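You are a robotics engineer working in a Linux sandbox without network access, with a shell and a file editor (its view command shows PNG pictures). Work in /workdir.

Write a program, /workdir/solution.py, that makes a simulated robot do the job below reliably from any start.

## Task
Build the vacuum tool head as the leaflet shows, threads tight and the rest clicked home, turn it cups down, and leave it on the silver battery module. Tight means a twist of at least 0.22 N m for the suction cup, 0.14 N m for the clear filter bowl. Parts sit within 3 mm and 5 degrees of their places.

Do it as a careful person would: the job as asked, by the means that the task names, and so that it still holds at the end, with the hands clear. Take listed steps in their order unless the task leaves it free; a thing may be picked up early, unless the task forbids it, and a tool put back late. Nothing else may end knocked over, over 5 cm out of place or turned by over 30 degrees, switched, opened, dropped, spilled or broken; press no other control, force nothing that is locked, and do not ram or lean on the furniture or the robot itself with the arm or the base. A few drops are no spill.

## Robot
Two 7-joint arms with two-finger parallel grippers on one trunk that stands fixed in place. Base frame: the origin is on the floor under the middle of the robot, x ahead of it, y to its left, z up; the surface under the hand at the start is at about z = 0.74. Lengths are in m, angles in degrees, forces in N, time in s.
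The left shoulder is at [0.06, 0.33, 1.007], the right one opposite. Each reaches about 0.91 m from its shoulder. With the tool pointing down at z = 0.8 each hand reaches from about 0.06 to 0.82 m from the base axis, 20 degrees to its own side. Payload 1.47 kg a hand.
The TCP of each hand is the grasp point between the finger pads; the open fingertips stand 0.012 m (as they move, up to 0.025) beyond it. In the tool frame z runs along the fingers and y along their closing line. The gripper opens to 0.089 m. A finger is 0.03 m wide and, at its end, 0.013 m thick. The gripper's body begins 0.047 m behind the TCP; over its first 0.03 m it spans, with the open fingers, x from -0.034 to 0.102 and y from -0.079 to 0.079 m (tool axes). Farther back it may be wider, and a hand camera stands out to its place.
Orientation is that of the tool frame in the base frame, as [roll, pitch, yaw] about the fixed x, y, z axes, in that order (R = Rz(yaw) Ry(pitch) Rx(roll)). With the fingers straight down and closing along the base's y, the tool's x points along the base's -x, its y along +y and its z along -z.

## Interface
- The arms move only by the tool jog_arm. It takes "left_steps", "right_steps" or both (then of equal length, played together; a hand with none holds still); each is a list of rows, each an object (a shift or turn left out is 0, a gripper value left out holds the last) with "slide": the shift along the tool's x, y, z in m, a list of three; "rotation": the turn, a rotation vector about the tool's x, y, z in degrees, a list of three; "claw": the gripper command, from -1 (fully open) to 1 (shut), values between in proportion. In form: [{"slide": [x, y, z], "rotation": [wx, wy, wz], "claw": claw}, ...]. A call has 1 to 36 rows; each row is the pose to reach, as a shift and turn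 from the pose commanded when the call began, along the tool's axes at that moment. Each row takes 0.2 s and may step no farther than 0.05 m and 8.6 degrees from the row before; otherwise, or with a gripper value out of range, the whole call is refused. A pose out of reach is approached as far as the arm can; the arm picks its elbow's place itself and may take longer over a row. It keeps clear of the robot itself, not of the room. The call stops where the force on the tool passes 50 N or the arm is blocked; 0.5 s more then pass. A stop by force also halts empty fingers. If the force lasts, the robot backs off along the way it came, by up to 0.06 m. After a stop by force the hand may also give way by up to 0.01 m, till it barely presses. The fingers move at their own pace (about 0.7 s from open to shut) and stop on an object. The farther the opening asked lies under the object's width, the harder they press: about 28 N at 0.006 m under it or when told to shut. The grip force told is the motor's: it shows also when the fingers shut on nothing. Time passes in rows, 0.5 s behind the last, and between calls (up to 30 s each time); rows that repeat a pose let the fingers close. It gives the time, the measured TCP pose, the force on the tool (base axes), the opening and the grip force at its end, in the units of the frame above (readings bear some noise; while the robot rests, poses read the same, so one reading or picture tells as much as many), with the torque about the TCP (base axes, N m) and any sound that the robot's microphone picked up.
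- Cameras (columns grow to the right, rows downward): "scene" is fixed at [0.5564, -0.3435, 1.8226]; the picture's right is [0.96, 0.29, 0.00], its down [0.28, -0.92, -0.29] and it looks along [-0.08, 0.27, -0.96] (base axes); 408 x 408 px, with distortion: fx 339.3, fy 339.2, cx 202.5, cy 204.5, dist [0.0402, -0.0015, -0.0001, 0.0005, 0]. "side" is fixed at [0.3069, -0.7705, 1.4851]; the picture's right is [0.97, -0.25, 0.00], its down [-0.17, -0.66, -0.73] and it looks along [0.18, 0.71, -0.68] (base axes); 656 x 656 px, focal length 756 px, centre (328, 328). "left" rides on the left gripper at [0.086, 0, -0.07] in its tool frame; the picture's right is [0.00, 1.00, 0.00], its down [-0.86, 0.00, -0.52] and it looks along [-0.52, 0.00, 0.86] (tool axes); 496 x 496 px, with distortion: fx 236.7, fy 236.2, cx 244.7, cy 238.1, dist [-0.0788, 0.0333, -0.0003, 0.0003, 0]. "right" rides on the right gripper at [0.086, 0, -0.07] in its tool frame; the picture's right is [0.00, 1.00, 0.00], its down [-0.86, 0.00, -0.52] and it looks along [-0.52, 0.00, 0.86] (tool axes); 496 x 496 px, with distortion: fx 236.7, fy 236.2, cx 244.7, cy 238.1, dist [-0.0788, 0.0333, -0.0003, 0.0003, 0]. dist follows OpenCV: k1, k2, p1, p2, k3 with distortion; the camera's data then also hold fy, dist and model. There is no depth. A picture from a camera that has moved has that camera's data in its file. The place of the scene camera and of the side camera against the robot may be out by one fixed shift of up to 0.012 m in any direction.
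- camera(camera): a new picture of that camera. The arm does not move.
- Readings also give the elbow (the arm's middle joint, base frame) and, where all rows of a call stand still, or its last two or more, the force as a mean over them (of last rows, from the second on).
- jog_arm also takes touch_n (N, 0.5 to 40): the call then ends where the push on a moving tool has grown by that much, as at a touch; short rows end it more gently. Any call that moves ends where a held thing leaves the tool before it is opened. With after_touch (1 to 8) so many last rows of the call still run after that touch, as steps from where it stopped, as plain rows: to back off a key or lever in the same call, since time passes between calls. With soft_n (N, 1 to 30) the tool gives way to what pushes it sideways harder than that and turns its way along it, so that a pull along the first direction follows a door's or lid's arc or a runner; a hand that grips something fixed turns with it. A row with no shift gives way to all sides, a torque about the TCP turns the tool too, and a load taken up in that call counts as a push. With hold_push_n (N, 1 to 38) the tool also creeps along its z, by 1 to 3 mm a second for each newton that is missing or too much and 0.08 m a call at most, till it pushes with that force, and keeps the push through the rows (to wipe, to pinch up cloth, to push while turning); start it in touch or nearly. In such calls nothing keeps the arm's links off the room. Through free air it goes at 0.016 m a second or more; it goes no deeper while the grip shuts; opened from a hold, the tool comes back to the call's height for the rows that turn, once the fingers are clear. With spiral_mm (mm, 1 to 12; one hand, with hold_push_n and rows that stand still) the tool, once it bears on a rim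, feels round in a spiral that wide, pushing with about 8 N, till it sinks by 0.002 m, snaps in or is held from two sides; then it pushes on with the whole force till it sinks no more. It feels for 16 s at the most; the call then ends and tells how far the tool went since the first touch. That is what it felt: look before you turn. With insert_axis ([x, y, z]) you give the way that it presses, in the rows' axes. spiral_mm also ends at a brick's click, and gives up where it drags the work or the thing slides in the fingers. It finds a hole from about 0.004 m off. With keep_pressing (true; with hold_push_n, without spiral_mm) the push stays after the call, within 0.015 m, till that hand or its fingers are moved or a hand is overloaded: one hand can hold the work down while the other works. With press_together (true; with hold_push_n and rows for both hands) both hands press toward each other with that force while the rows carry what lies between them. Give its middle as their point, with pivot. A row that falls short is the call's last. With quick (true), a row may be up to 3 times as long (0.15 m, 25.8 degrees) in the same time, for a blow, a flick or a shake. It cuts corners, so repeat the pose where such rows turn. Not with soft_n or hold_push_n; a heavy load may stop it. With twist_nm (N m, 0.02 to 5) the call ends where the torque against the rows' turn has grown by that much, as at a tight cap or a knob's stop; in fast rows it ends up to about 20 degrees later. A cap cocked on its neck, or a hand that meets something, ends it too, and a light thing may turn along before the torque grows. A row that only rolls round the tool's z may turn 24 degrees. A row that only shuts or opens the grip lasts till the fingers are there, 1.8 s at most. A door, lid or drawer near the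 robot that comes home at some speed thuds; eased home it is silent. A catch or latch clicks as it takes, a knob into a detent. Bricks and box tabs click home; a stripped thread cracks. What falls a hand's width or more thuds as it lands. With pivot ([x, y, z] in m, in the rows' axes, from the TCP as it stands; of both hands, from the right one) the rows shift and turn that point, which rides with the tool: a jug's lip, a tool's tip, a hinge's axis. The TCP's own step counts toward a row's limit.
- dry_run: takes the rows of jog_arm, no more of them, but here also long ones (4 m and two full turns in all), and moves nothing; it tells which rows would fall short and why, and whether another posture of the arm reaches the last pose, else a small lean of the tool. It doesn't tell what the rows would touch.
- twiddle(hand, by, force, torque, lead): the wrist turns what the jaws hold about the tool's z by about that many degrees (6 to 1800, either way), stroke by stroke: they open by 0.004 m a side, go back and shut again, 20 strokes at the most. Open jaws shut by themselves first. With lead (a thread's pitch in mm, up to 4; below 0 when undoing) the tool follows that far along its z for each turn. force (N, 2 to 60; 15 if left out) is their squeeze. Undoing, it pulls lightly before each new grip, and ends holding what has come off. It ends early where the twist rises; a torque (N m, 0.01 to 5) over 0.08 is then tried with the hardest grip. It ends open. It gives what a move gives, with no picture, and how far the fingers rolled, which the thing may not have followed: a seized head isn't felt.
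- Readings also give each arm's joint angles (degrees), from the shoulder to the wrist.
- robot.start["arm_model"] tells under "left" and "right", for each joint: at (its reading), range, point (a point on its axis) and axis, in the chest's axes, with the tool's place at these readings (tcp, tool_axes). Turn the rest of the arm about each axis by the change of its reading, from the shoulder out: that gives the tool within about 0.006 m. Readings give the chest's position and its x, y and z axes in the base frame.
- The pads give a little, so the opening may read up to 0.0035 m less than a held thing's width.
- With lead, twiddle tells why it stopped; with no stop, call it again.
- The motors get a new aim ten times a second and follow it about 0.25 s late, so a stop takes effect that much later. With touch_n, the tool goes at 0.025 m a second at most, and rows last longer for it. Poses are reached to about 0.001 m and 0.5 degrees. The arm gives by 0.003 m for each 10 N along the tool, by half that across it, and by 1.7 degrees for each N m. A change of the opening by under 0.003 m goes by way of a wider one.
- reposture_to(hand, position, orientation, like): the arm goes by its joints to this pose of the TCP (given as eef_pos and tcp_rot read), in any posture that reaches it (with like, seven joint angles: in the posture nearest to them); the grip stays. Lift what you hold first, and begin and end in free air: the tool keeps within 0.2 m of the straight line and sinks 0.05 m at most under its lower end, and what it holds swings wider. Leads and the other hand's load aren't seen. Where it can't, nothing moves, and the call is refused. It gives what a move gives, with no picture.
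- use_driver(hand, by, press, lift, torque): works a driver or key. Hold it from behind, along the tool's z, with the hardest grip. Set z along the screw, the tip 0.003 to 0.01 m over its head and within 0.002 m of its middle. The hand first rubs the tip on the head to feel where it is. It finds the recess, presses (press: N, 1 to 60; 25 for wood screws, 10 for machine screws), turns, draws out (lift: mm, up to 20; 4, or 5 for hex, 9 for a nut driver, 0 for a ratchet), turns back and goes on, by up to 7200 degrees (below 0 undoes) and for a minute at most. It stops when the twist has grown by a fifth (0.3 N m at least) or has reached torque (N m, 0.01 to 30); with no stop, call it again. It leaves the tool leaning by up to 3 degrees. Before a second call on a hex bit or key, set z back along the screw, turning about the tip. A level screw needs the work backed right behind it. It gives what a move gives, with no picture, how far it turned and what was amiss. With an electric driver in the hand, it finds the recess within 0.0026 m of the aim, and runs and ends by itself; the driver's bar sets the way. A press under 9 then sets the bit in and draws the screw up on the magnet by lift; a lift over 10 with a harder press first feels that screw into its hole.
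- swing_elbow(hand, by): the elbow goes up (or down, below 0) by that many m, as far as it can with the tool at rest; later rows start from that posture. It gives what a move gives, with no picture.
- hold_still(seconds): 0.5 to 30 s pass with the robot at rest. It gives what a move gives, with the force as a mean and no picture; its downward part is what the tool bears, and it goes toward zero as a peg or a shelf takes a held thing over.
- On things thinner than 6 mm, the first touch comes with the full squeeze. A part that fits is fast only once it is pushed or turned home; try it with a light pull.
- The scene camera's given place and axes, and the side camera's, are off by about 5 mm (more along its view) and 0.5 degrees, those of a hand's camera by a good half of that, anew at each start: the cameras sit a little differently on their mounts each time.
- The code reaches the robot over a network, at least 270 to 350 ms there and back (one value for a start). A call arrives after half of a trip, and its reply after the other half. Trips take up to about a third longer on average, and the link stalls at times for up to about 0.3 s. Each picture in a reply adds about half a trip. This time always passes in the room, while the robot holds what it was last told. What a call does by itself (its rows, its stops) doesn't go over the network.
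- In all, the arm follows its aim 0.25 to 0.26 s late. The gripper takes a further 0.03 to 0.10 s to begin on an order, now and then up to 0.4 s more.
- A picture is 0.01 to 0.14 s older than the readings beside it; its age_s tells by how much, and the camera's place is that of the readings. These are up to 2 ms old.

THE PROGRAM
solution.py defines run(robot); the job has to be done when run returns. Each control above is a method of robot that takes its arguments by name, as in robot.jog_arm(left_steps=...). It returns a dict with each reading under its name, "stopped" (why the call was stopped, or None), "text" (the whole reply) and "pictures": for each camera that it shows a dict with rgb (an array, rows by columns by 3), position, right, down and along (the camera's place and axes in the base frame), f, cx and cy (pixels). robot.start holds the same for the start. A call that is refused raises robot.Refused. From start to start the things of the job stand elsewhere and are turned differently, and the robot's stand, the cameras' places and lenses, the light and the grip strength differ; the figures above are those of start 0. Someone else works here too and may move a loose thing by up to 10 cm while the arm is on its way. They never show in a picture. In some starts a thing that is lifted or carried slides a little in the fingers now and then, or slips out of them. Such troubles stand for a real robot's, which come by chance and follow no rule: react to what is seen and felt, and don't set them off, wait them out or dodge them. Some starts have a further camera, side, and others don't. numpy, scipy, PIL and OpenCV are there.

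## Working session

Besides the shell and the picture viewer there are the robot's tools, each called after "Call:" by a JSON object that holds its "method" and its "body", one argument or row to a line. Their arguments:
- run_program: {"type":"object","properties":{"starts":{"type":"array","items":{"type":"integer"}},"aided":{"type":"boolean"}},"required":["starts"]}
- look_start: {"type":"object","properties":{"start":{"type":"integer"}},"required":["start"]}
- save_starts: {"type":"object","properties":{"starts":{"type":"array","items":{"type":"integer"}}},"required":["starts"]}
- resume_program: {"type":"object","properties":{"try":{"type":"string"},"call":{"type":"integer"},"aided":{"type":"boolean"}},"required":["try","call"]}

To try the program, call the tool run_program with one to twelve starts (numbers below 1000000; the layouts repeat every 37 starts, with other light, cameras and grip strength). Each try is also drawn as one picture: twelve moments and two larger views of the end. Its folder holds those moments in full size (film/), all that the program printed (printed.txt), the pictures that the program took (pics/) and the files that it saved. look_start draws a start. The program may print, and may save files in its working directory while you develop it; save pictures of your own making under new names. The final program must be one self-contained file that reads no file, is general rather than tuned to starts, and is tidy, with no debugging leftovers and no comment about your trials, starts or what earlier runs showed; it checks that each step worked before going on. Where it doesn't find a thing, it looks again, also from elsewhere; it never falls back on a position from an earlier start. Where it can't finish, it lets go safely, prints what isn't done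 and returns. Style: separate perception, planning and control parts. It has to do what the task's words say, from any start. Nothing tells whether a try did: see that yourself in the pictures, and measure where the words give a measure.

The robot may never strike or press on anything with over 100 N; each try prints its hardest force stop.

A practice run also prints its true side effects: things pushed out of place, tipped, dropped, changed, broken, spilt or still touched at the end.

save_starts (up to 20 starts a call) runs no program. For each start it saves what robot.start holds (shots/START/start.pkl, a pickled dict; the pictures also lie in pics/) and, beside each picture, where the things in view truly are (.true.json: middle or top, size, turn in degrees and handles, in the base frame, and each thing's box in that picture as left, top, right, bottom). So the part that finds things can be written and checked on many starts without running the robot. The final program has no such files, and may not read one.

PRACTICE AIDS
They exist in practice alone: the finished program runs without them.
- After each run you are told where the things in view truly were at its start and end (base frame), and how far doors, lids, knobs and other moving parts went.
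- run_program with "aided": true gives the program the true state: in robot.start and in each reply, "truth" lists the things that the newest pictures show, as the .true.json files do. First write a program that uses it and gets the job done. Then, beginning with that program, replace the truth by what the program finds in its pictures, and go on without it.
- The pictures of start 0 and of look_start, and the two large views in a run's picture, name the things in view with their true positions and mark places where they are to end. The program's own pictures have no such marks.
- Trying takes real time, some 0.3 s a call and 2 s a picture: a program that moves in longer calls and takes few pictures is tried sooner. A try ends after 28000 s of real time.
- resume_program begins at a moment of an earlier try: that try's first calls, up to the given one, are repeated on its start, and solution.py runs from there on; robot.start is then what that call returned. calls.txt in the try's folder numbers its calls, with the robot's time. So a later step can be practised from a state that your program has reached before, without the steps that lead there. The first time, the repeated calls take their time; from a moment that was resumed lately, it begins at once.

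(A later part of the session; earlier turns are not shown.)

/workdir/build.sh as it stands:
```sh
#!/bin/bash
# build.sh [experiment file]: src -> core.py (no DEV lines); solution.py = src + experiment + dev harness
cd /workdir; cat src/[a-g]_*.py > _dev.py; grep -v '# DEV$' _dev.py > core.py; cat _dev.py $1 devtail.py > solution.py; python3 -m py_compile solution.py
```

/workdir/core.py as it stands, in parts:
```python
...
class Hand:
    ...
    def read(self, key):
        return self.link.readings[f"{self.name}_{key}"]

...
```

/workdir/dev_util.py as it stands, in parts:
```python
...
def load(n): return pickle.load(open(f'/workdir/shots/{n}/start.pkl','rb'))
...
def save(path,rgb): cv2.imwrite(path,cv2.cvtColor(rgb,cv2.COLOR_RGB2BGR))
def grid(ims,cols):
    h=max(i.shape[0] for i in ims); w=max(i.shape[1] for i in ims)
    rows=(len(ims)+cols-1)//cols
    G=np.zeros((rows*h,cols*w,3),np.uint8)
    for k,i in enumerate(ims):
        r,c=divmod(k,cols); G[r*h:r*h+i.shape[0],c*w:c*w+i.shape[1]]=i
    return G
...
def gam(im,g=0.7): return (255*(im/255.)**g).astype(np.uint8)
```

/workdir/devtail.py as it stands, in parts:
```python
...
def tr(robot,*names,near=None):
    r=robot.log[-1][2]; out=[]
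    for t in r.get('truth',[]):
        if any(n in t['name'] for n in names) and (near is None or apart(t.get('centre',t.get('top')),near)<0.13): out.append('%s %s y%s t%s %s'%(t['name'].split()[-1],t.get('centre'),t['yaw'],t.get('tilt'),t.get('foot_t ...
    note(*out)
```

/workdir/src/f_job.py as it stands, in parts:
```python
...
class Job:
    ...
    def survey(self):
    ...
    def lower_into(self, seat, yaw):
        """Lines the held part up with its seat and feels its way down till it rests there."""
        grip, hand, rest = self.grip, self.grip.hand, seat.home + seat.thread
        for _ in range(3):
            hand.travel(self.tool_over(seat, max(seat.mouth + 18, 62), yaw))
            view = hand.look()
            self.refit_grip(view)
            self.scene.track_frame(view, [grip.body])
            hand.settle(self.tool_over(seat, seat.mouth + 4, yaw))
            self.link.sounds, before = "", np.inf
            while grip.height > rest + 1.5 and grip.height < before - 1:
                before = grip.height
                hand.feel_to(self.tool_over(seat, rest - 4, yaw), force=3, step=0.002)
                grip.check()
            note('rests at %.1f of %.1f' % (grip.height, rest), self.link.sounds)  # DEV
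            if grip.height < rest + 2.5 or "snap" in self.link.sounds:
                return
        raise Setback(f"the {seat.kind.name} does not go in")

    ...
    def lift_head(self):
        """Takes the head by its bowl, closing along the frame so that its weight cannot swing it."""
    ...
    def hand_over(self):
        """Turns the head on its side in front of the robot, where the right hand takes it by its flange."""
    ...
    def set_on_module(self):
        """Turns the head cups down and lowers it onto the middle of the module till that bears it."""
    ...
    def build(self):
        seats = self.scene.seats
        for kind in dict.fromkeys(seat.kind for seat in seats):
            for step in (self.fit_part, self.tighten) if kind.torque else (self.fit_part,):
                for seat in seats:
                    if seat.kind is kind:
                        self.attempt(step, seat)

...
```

```bash
cd /workdir && for s in 0 20 8; do echo == $s; grep '#' runs/019_start$s/trace.txt | grep -v found | cut -c1-200; done; grep -n -A40 'lift_head' runs/019_start0/trace.txt | head -0; sed -n '/lift_head/,$p' runs/019_start0/trace.txt | grep -v '#' | cut -c1-190; ls runs/019_start0/pics | tail -12
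```

```text
== 0
   # calibrated right [ 0.87 -0.11 -1.33] [489.55 -20.63 740.  ] -89.89559626568752 0.8893195986747742
   # calibrated left [ 1.06  1.32 -7.63] [489.13 -19.79 740.  ] -89.9632482013381 0.908721923828125
   # TAKE clear filter bowl left [400.31  87.59 740.  ] yaw -35 tilt 0 cost 0.23
   # seen [0.07 0.27] 0.91
   # in hand [ 1.14  0.04 -1.23] tilt -3.5 0.59 183
   # frame [ 0.01 -0.24 -0.02] 0.89 400
   # rests at 33.3 of 31.6   
   # arc (np.int64(150), np.int64(-150)) stroke 150 height 32.5
   # pull 4.0 after push 2.9
   # frame [ 0.57 -1.27  0.11] 0.89 736
   # sits clear filter bowl [ 0.14 -0.11  0.36] 0.77 281
   # frame [0.49, -0.022, 0.778] y-90.0 t0 [0.74, 0.816] bowl [0.49, 0.004, 0.79] y-28.0 t0 [0.771, 0.809]
   # TIGHTEN clear filter bowl left (np.int64(150), np.int64(-150))
   # frame [-0.26 -0.05 -0.03] 0.88 644
   # stroke 300 to go 954 snug False stopped False [-0.4, 3.4, 9.1] [0.07, 0.11, 0.01] z 808.8 
   # stroke 300 to go 654 snug False stopped False [-4.1, 2.7, 10.0] [0.1, 0.12, 0.01] z 807.3 
   # stroke 300 to go 354 snug False stopped False [-2.5, 1.4, 7.3] [0.07, 0.06, 0.01] z 805.9 
   # stroke 13 to go 54 snug False stopped True [-0.6, 1.2, -0.5] [-0.02, 0.04, -0.09] z 805.5 
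   # stroke 19 to go 41 snug True stopped True [0.2, 1.0, -0.5] [-0.02, -0.01, -0.01] z 805.2 
   # frame [ 0.48 -2.71 -0.55] 0.88 677
   # frame [0.491, -0.024, 0.778] y-90.0 t0 [0.74, 0.816] bowl [0.491, 0.002, 0.786] y129.0 t0 [0.767, 0.805]
   # frame [ 0.03 -0.17  0.08] 0.89 688
   # frame [0.491, -0.024, 0.897] y-90.0 t0 [0.859, 0.935] bowl [0.491, 0.002, 0.905] y129.0 t0 [0.886, 0.924]
   # head [ 421.29    0.7  1000.14] [[0.001, 1.0, -0.007], [0.0, 0.007, 1.0], [1.0, -0.001, -0.0]]
   # touched True [ 0.23 -0.15 -8.75]
   # flange 0.0441 [0.1, -0.3, -0.4] [0.5, 0.1, -3.8]
   # frame [0.422, 0.04, 0.999] y39.0 t90 [0.898, 1.099] bowl [0.422, 0.048, 0.973] y-180.0 t90 [0.95, 0.995]
   # weight 4.43 then -2.71 [ -0.07  -0.16 -27.24]
== 20
   # calibrated right [-0.3   0.09 -6.09] [599.57  50.7  740.  ] -0.4952459513232703 0.9069563150405884
   # calibrated left [ 2.08 -0.05  4.37] [598.83  50.75 740.  ] -0.9268583334974372 0.9312358498573303
   # TAKE clear filter bowl left [613.29 273.76 740.  ] yaw -6 tilt 0 cost 0.30
   # seen [0.22 0.52] 0.85
   # in hand [ 0.62  0.02 -1.44] tilt -0.2 0.79 157
   # frame [ 0.05 -0.52  0.02] 0.89 514
   # rests at 33.1 of 31.6   
   # arc (np.int64(150), np.int64(-150)) stroke 150 height 32.6
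   # pull 3.7 after push 0.1
   # frame [ 1.81 -2.54  1.13] 0.91 739
   # sits clear filter bowl [ 0.44 -0.17  1.  ] 0.78 280
   # frame [0.601, 0.048, 0.778] y1.0 t0 [0.74, 0.816] bowl [0.575, 0.048, 0.79] y44.0 t0 [0.771, 0.809]
   # TIGHTEN clear filter bowl left (np.int64(150), np.int64(-150))
   # frame [ 0.4  -0.29  0.07] 0.90 652
   # stroke 300 to go 954 snug False stopped False [1.3, -0.9, 6.1] [0.21, 0.05, 0.0] z 808.5 
   # stroke 300 to go 654 snug False stopped False [-2.4, 1.9, 10.0] [0.09, 0.14, 0.02] z 807.5 
   # stroke 300 to go 354 snug False stopped False [-3.6, 1.7, 7.8] [0.07, 0.1, 0.0] z 805.1 
   # stroke 16 to go 54 snug False stopped True [-0.5, -0.7, 0.8] [0.0, 0.03, -0.12] z 805.5 
   # stroke 11 to go 38 snug True stopped True [0.5, 0.3, 0.0] [-0.03, 0.0, -0.02] z 805.7 
   # frame [ 2.94 -3.81 -0.27] 0.91 729
   # frame [0.605, 0.045, 0.778] y0.0 t0 [0.74, 0.816] bowl [0.579, 0.044, 0.786] y-158.0 t0 [0.767, 0.805]
   # frame [0.34 0.06 0.01] 0.91 689
   # frame [0.605, 0.045, 0.898] y0.0 t0 [0.859, 0.936] bowl [0.579, 0.045, 0.906] y-158.0 t0 [0.887, 0.925]
   # head [420.16   0.05 999.85] [[0.003, -1.0, -0.002], [-0.002, -0.002, 1.0], [-1.0, -0.003, -0.002]]
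   # touched True [-0.14 -0.43 -8.65]
   # flange 0.0441 [0.2, 0.2, 0.0] [-0.8, 0.6, -1.6]
   # frame [0.42, 0.039, 1.0] y5.0 t90 [0.899, 1.102] bowl [0.419, 0.047, 1.026] y0.0 t90 [1.005, 1.047]
   # weight 4.46 then -2.65 [  0.67   0.79 -26.85]
== 8
   # calibrated right [1.54 0.43 1.51] [453.92 154.66 740.  ] 95.04478264285103 0.9097405672073364
   # calibrated left [-1.51 -1.48  0.98] [453.34 154.03 740.  ] 95.14181906196211 0.9130157232284546
   # TAKE clear filter bowl left [649.72 238.89 740.  ] yaw -9 tilt 0 cost 0.29
   # seen [-0.11 -0.22] 0.75
   # in hand [-0.01  0.07 -1.56] tilt -0.4 0.62 181
   # frame [0.04 0.01 0.04] 0.88 557
   # rests at 33.9 of 31.6   
   # arc (np.int64(150), np.int64(-150)) stroke 150 height 33.0
   # pull 4.2 after push 2.6
   # frame [ 3.46 -2.59 -0.9 ] 0.85 665
   # sits clear filter bowl [ 0.34 -0.27  0.68] 0.82 281
   # frame [0.457, 0.152, 0.778] y94.0 t0 [0.74, 0.816] bowl [0.458, 0.126, 0.79] y-63.0 t0 [0.771, 0.809]
   # TIGHTEN clear filter bowl left (np.int64(150), np.int64(-150))
   # frame [-0.07 -0.26  0.01] 0.88 711
   # stroke 300 to go 954 snug False stopped False [3.2, -0.2, 6.7] [0.19, 0.14, 0.02] z 808.1 
   # stroke 300 to go 654 snug False stopped False [-4.1, 1.8, 9.4] [0.13, 0.09, -0.01] z 806.2 
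   # stroke 300 to go 353 snug False stopped False [-2.2, 1.2, 9.3] [0.12, 0.1, 0.0] z 805.7 
   # stroke 19 to go 54 snug False stopped True [-1.5, -0.9, -0.7] [-0.04, 0.01, -0.03] z 805.5 
   # stroke 12 to go 34 snug True stopped True [0.5, -0.5, 0.3] [0.02, -0.04, -0.08] z 805.4 
   # frame [ 0.22 -1.85  0.27] 0.32 719
   # frame [ 3.39 -3.21 -2.25] 0.91 717
   # frame [0.46, 0.149, 0.778] y92.0 t0 [0.74, 0.816] bowl [0.461, 0.123, 0.786] y91.0 t0 [0.767, 0.805]
   # frame [-0.15  0.05  0.04] 0.86 690
   # frame [0.46, 0.149, 0.898] y92.0 t0 [0.859, 0.937] bowl [0.461, 0.123, 0.906] y91.0 t0 [0.887, 0.925]
   # head [ 420.05    0.81 1000.36] [[-0.002, -1.0, -0.003], [-0.003, -0.003, 1.0], [-1.0, 0.002, -0.003]]
   # touched True [-0.21  0.53 -8.81]
   # flange 0.0441 [-0.3, -1.0, -0.1] [0.7, 0.9, -2.1]
   # frame [0.42, 0.041, 1.0] y-74.0 t90 [0.9, 1.101] bowl [0.42, 0.049, 1.026] y-14.0 t90 [1.009, 1.043]
   # weight 4.41 then -3.17 [  0.1   -0.1  -26.76]
83 l jog_arm lift_head>close_on>travel  t=207 p[491.4   2.4 910.9] r[-179.9, -0.1, -0.3] F[ 0.4  0.1 -0.3] T[-0.01, 0.03, 0.01] o39.7 g0  
84 l jog_arm close_on>travel>move {'touch_n': 6} t=210 p[490.2   1.8 874.8] r[-179.9, 0.0, -0.1] F[-0.7 -0.5 -1.1] T[-0.01, -0.02, 0.03] o39.7 g0  
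85 l camera lift_head>close_on>look 
86 l jog_arm lift_head>close_on {'touch_n': 5} t=214 p[490.1   1.9 805.6] r[-179.9, 0.0, -0.6] F[0.6 0.3 0.5] T[0.03, -0.01, -0.01] o39.7 g0  
87 l jog_arm lift_head>grasp>set_opening  t=216 p[490.1   1.9 805.9] r[-179.9, 0.0, -0.6] F[0.2 0.2 0.1] T[0.03, 0.0, 0.0] o32.6 g28  
88 l jog_arm lift_head>carry  t=219 p[489.7   2.3 925.2] r[-180.0, -0.1, -0.6] F[ 0.1 -0.2 -4.1] T[0.09, 0.0, -0.02] o32.6 g29  
89 l jog_arm hand_over>carry  t=221 p[419.8  25.4 999.4] r[180.0, 0.3, -0.1] F[ 0.2 -0.7 -5. ] T[0.11, 0.05, -0.01] o32.6 g28  
90 l jog_arm hand_over>carry  t=226 p[420.6  66.4 974. ] r[90.0, -0.2, 0.4] F[ 0.2 -0.3 -5.2] T[0.2, 0.0, -0.03] o32.6 g28  
91 r jog_arm hand_over>carry  t=231 p[ 401.  -198.6 1010.2] r[-107.8, 3.8, -5.3] F[-0.1 -0.1 -0.4] T[0.03, -0.01, 0.02] o65.8 g0  
92 r jog_arm hand_over>carry  t=233 p[ 421.8 -130.6 1000. ] r[-90.0, 0.1, 0.2] F[-0.7  0.4  0.4] T[0.03, -0.03, 0.02] o65.8 g0  
93 r camera hand_over>look 
94 r jog_arm hand_over>carry  t=236 p[ 421.3  -59.3 1000.1] r[-90.0, 0.1, 0.2] F[-0.1 -0.2 -0.2] T[0.0, -0.01, 0.01] o65.8 g0  
95 r camera hand_over>look 
96 r jog_arm hand_over>feel_to>move {'touch_n': 3} t=241 p[ 421.   -19.5 1000.5] r[-90.0, 0.1, 0.2] F[0.1 0.4 0.1] T[0.02, -0.02, -0.01] o65.8 g0  
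97 r jog_arm hand_over>feel_to>move {'touch_n': 3} t=244 p[421.6  -6.7 999.8] r[-90.0, 0.1, 0.2] F[-0.5  0.3 -0.6] T[0.02, -0.01, 0.01] o65.8 g1  stopped in row 9 (right hand): the force on 
98 r jog_arm hand_over>move  t=245 p[421.3 -11.6 999.8] r[-90.0, 0.1, 0.1] F[ 0.   0.6 -0.9] T[-0.01, -0.02, -0.01] o65.8 g0  
99 r jog_arm hand_over>set_opening  t=247 p[420.7 -12.1 999.6] r[-90.1, 0.1, 0.2] F[ 0.  -0.1  0.2] T[0.01, 0.01, 0.03] o44.1 g28  
100 r camera hand_over>look 
101 l jog_arm hand_over>set_opening  t=248 p[421.3  67.8 973.6] r[90.0, -0.2, 0.4] F[-0.3  0.2 -1.1] T[-0.02, 0.0, 0.01] o39.9 g0  
102 l jog_arm hand_over>carry  t=251 p[420.4 167.5 973.6] r[90.0, -0.2, 0.4] F[-0.6 -0.6  0.3] T[-0.02, -0.02, -0.04] o39.9 g0  
103 l camera hand_over>look 
104 l jog_arm hand_over>carry  t=256 p[419.7 287.4 974.5] r[-179.8, -0.1, 0.3] F[0.7 0.5 0.3] T[0.02, 0.01, -0.03] o39.9 g0  
105 l jog_arm hand_over>park>travel  t=259 p[ 329.9  480.4 1050.3] r[-179.9, -0.2, 29.9] F[ 0.1  0.5 -0.4] T[-0.01, -0.01, -0.02] o39.9 g0  
106 r jog_arm set_on_module>carry  t=264 p[419.9  -0.5 999.7] r[180.0, 0.0, -0.1] F[-0.3  0.1 -0.1] T[0.0, 0.0, -0.02] o44.1 g28  
107 r camera set_on_module>look 
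108 r jog_arm set_on_module>carry  t=270 p[ 524.9 -269.  1004.2] r[180.0, 0.0, -0.1] F[-0.2  0.2 -3.5] T[0.03, 0.03, 0.03] o44.1 g27  
109 r jog_arm set_on_module>carry  t=272 p[ 556.7 -349.3 1003.8] r[-179.9, -0.5, 0.1] F[-0.5  0.5 -4.6] T[0.01, -0.01, -0.01] o44.1 g27  
110 r camera set_on_module>look 
111 r hold_still set_on_module>push {'seconds': 0.8} t=275 p[ 556.6 -349.2 1004. ] r[-179.9, -0.5, 0.1] F[-0.   0.2 -4.4] T[-0.01, 0.0, -0.02] o44.1 g28  
112 r jog_arm set_on_module>feel_to>move {'touch_n': 4.43} t=279 p[ 557.1 -349.2  964.2] r[-179.9, -0.5, 0.1] F[-0.6 -0.3 -4.8] T[0.04, 0.0, -0.01] o44.1 g28  
113 r jog_arm set_on_module>feel_to>move {'touch_n': 4.43} t=284 p[ 557.6 -349.6  926.8] r[179.9, -0.1, 0.1] F[-1.5 -0.1  0.3] T[-0.45, 0.0, -0.16] o44.1 g28  
114 r jog_arm set_on_module>feel_to>move {'touch_n': 4.43} t=285 p[ 557.1 -349.5  926.8] r[179.9, 0.0, 0.1] F[ 0.7  0.4 -3.3] T[-0.03, -0.01, 0.0] o44.1 g27  stopped in row 2 (right hand): t
115 r hold_still set_on_module>push {'seconds': 0.8} t=287 p[ 557.4 -349.6  926.8] r[179.9, -0.1, 0.1] F[-0.3  0.  -2.7] T[0.31, 0.06, 0.07] o44.1 g28  
116 r jog_arm set_on_module>release>set_opening  t=288 p[ 557.1 -349.4  926.7] r[179.9, -0.1, 0.1] F[ 0.  -0.2 -0.6] T[0.02, -0.01, 0.01] o56.3 g0  
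117 r jog_arm set_on_module>move  t=290 p[ 556.  -350.  1027.6] r[179.9, -0.2, 0.1] F[ 0.6  1.1 -0.2] T[0.02, 0.01, 0.01] o56.3 g0  
118 r camera set_on_module>look 
119 r jog_arm set_on_module>park>travel  t=293 p[ 329.5 -480.2 1050.3] r[-179.8, -0.2, -29.9] F[-0.5 -0.6 -0.3] T[0.02, 0.03, 0.04] o56.3 g0  
121_right.json
121_right.png
127_right.json
127_right.png
130_left.json
130_left.png
135_right.json
135_right.png
139_right.json
139_right.png
148_right.json
148_right.png
```

```bash
cd /workdir && python3 - <<'E'
from dev_util import *
L=pickle.load(open('runs/019_start0/log.pkl','rb'))
P=[list(L[i][2]['pictures'].values())[0] for i in (93,95,100,103,110,118)]
save('v/a.png',grid([gam(p['rgb'],0.75) for p in P],3))
E
```

```text
(no output)
```

View /workdir/v/a.png

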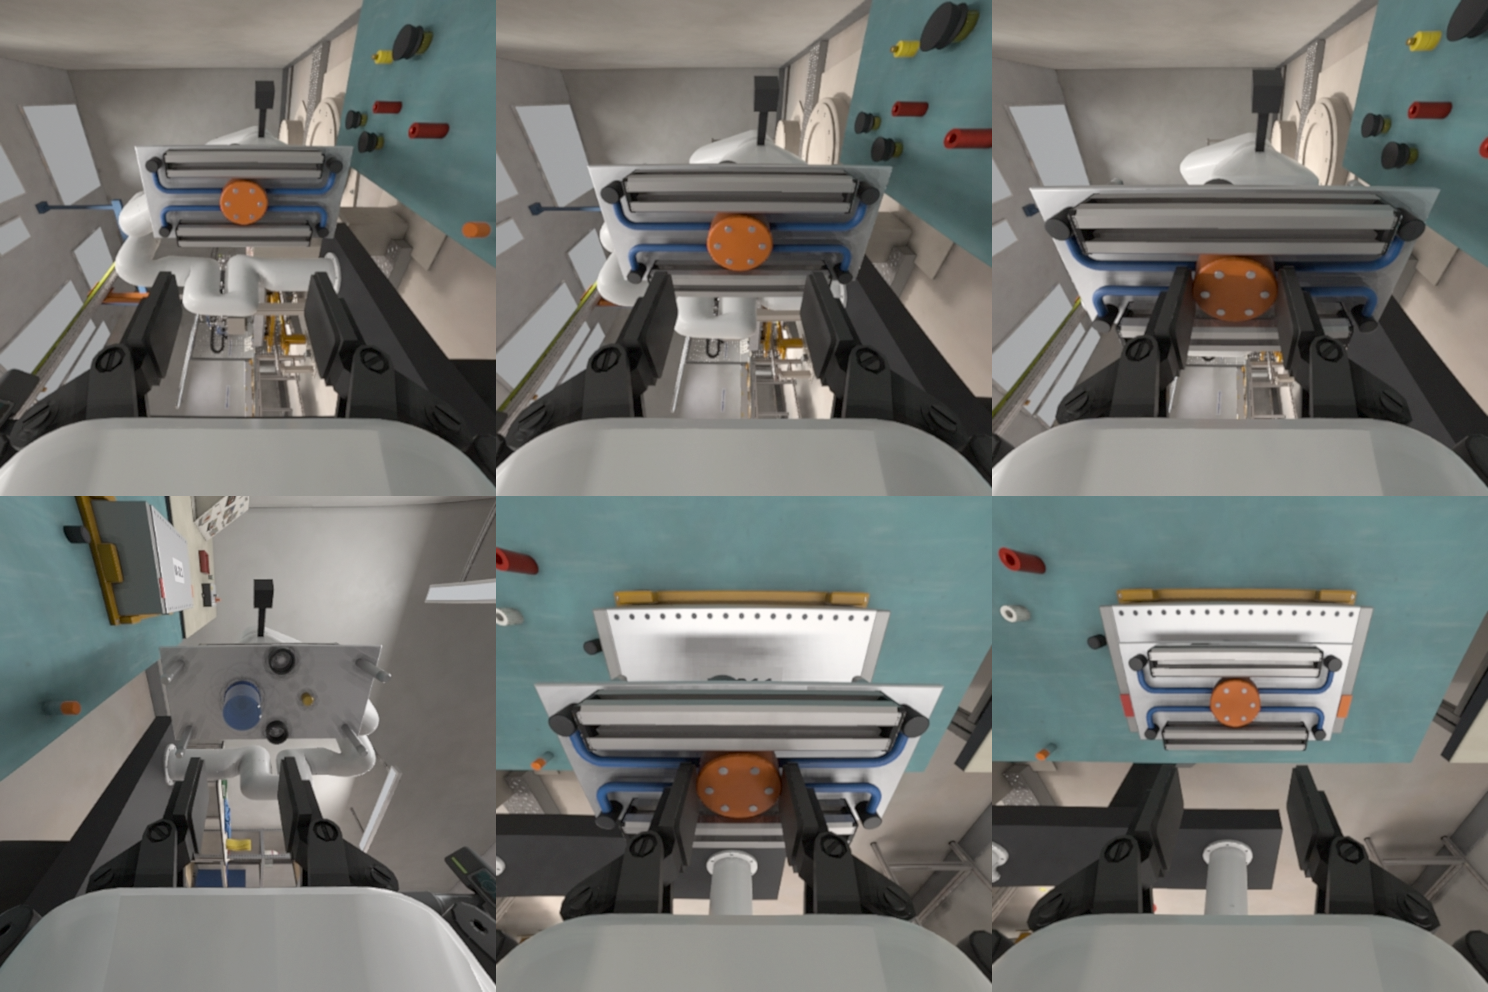

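```bash
cd /workdir
python3 - <<'E'
p='/workdir/src/f_job.py'; s=open(p).read()
s=s.replace('''            if grip.height < rest + 2.5 or "snap" in self.link.sounds:''','''            if grip.height < rest + min(4, 0.6 * (seat.mouth - rest)) or "snap" in self.link.sounds:''')
open(p,'w').write(s)
E
cat > e8.py <<'E'


def experiment(robot):
    j=Job(robot); j.survey(); j.build(); tr(robot,'')
    j.lift_head(); j.hand_over(); j.set_on_module()
E
./build.sh e8.py
```

```text
(no output)
```

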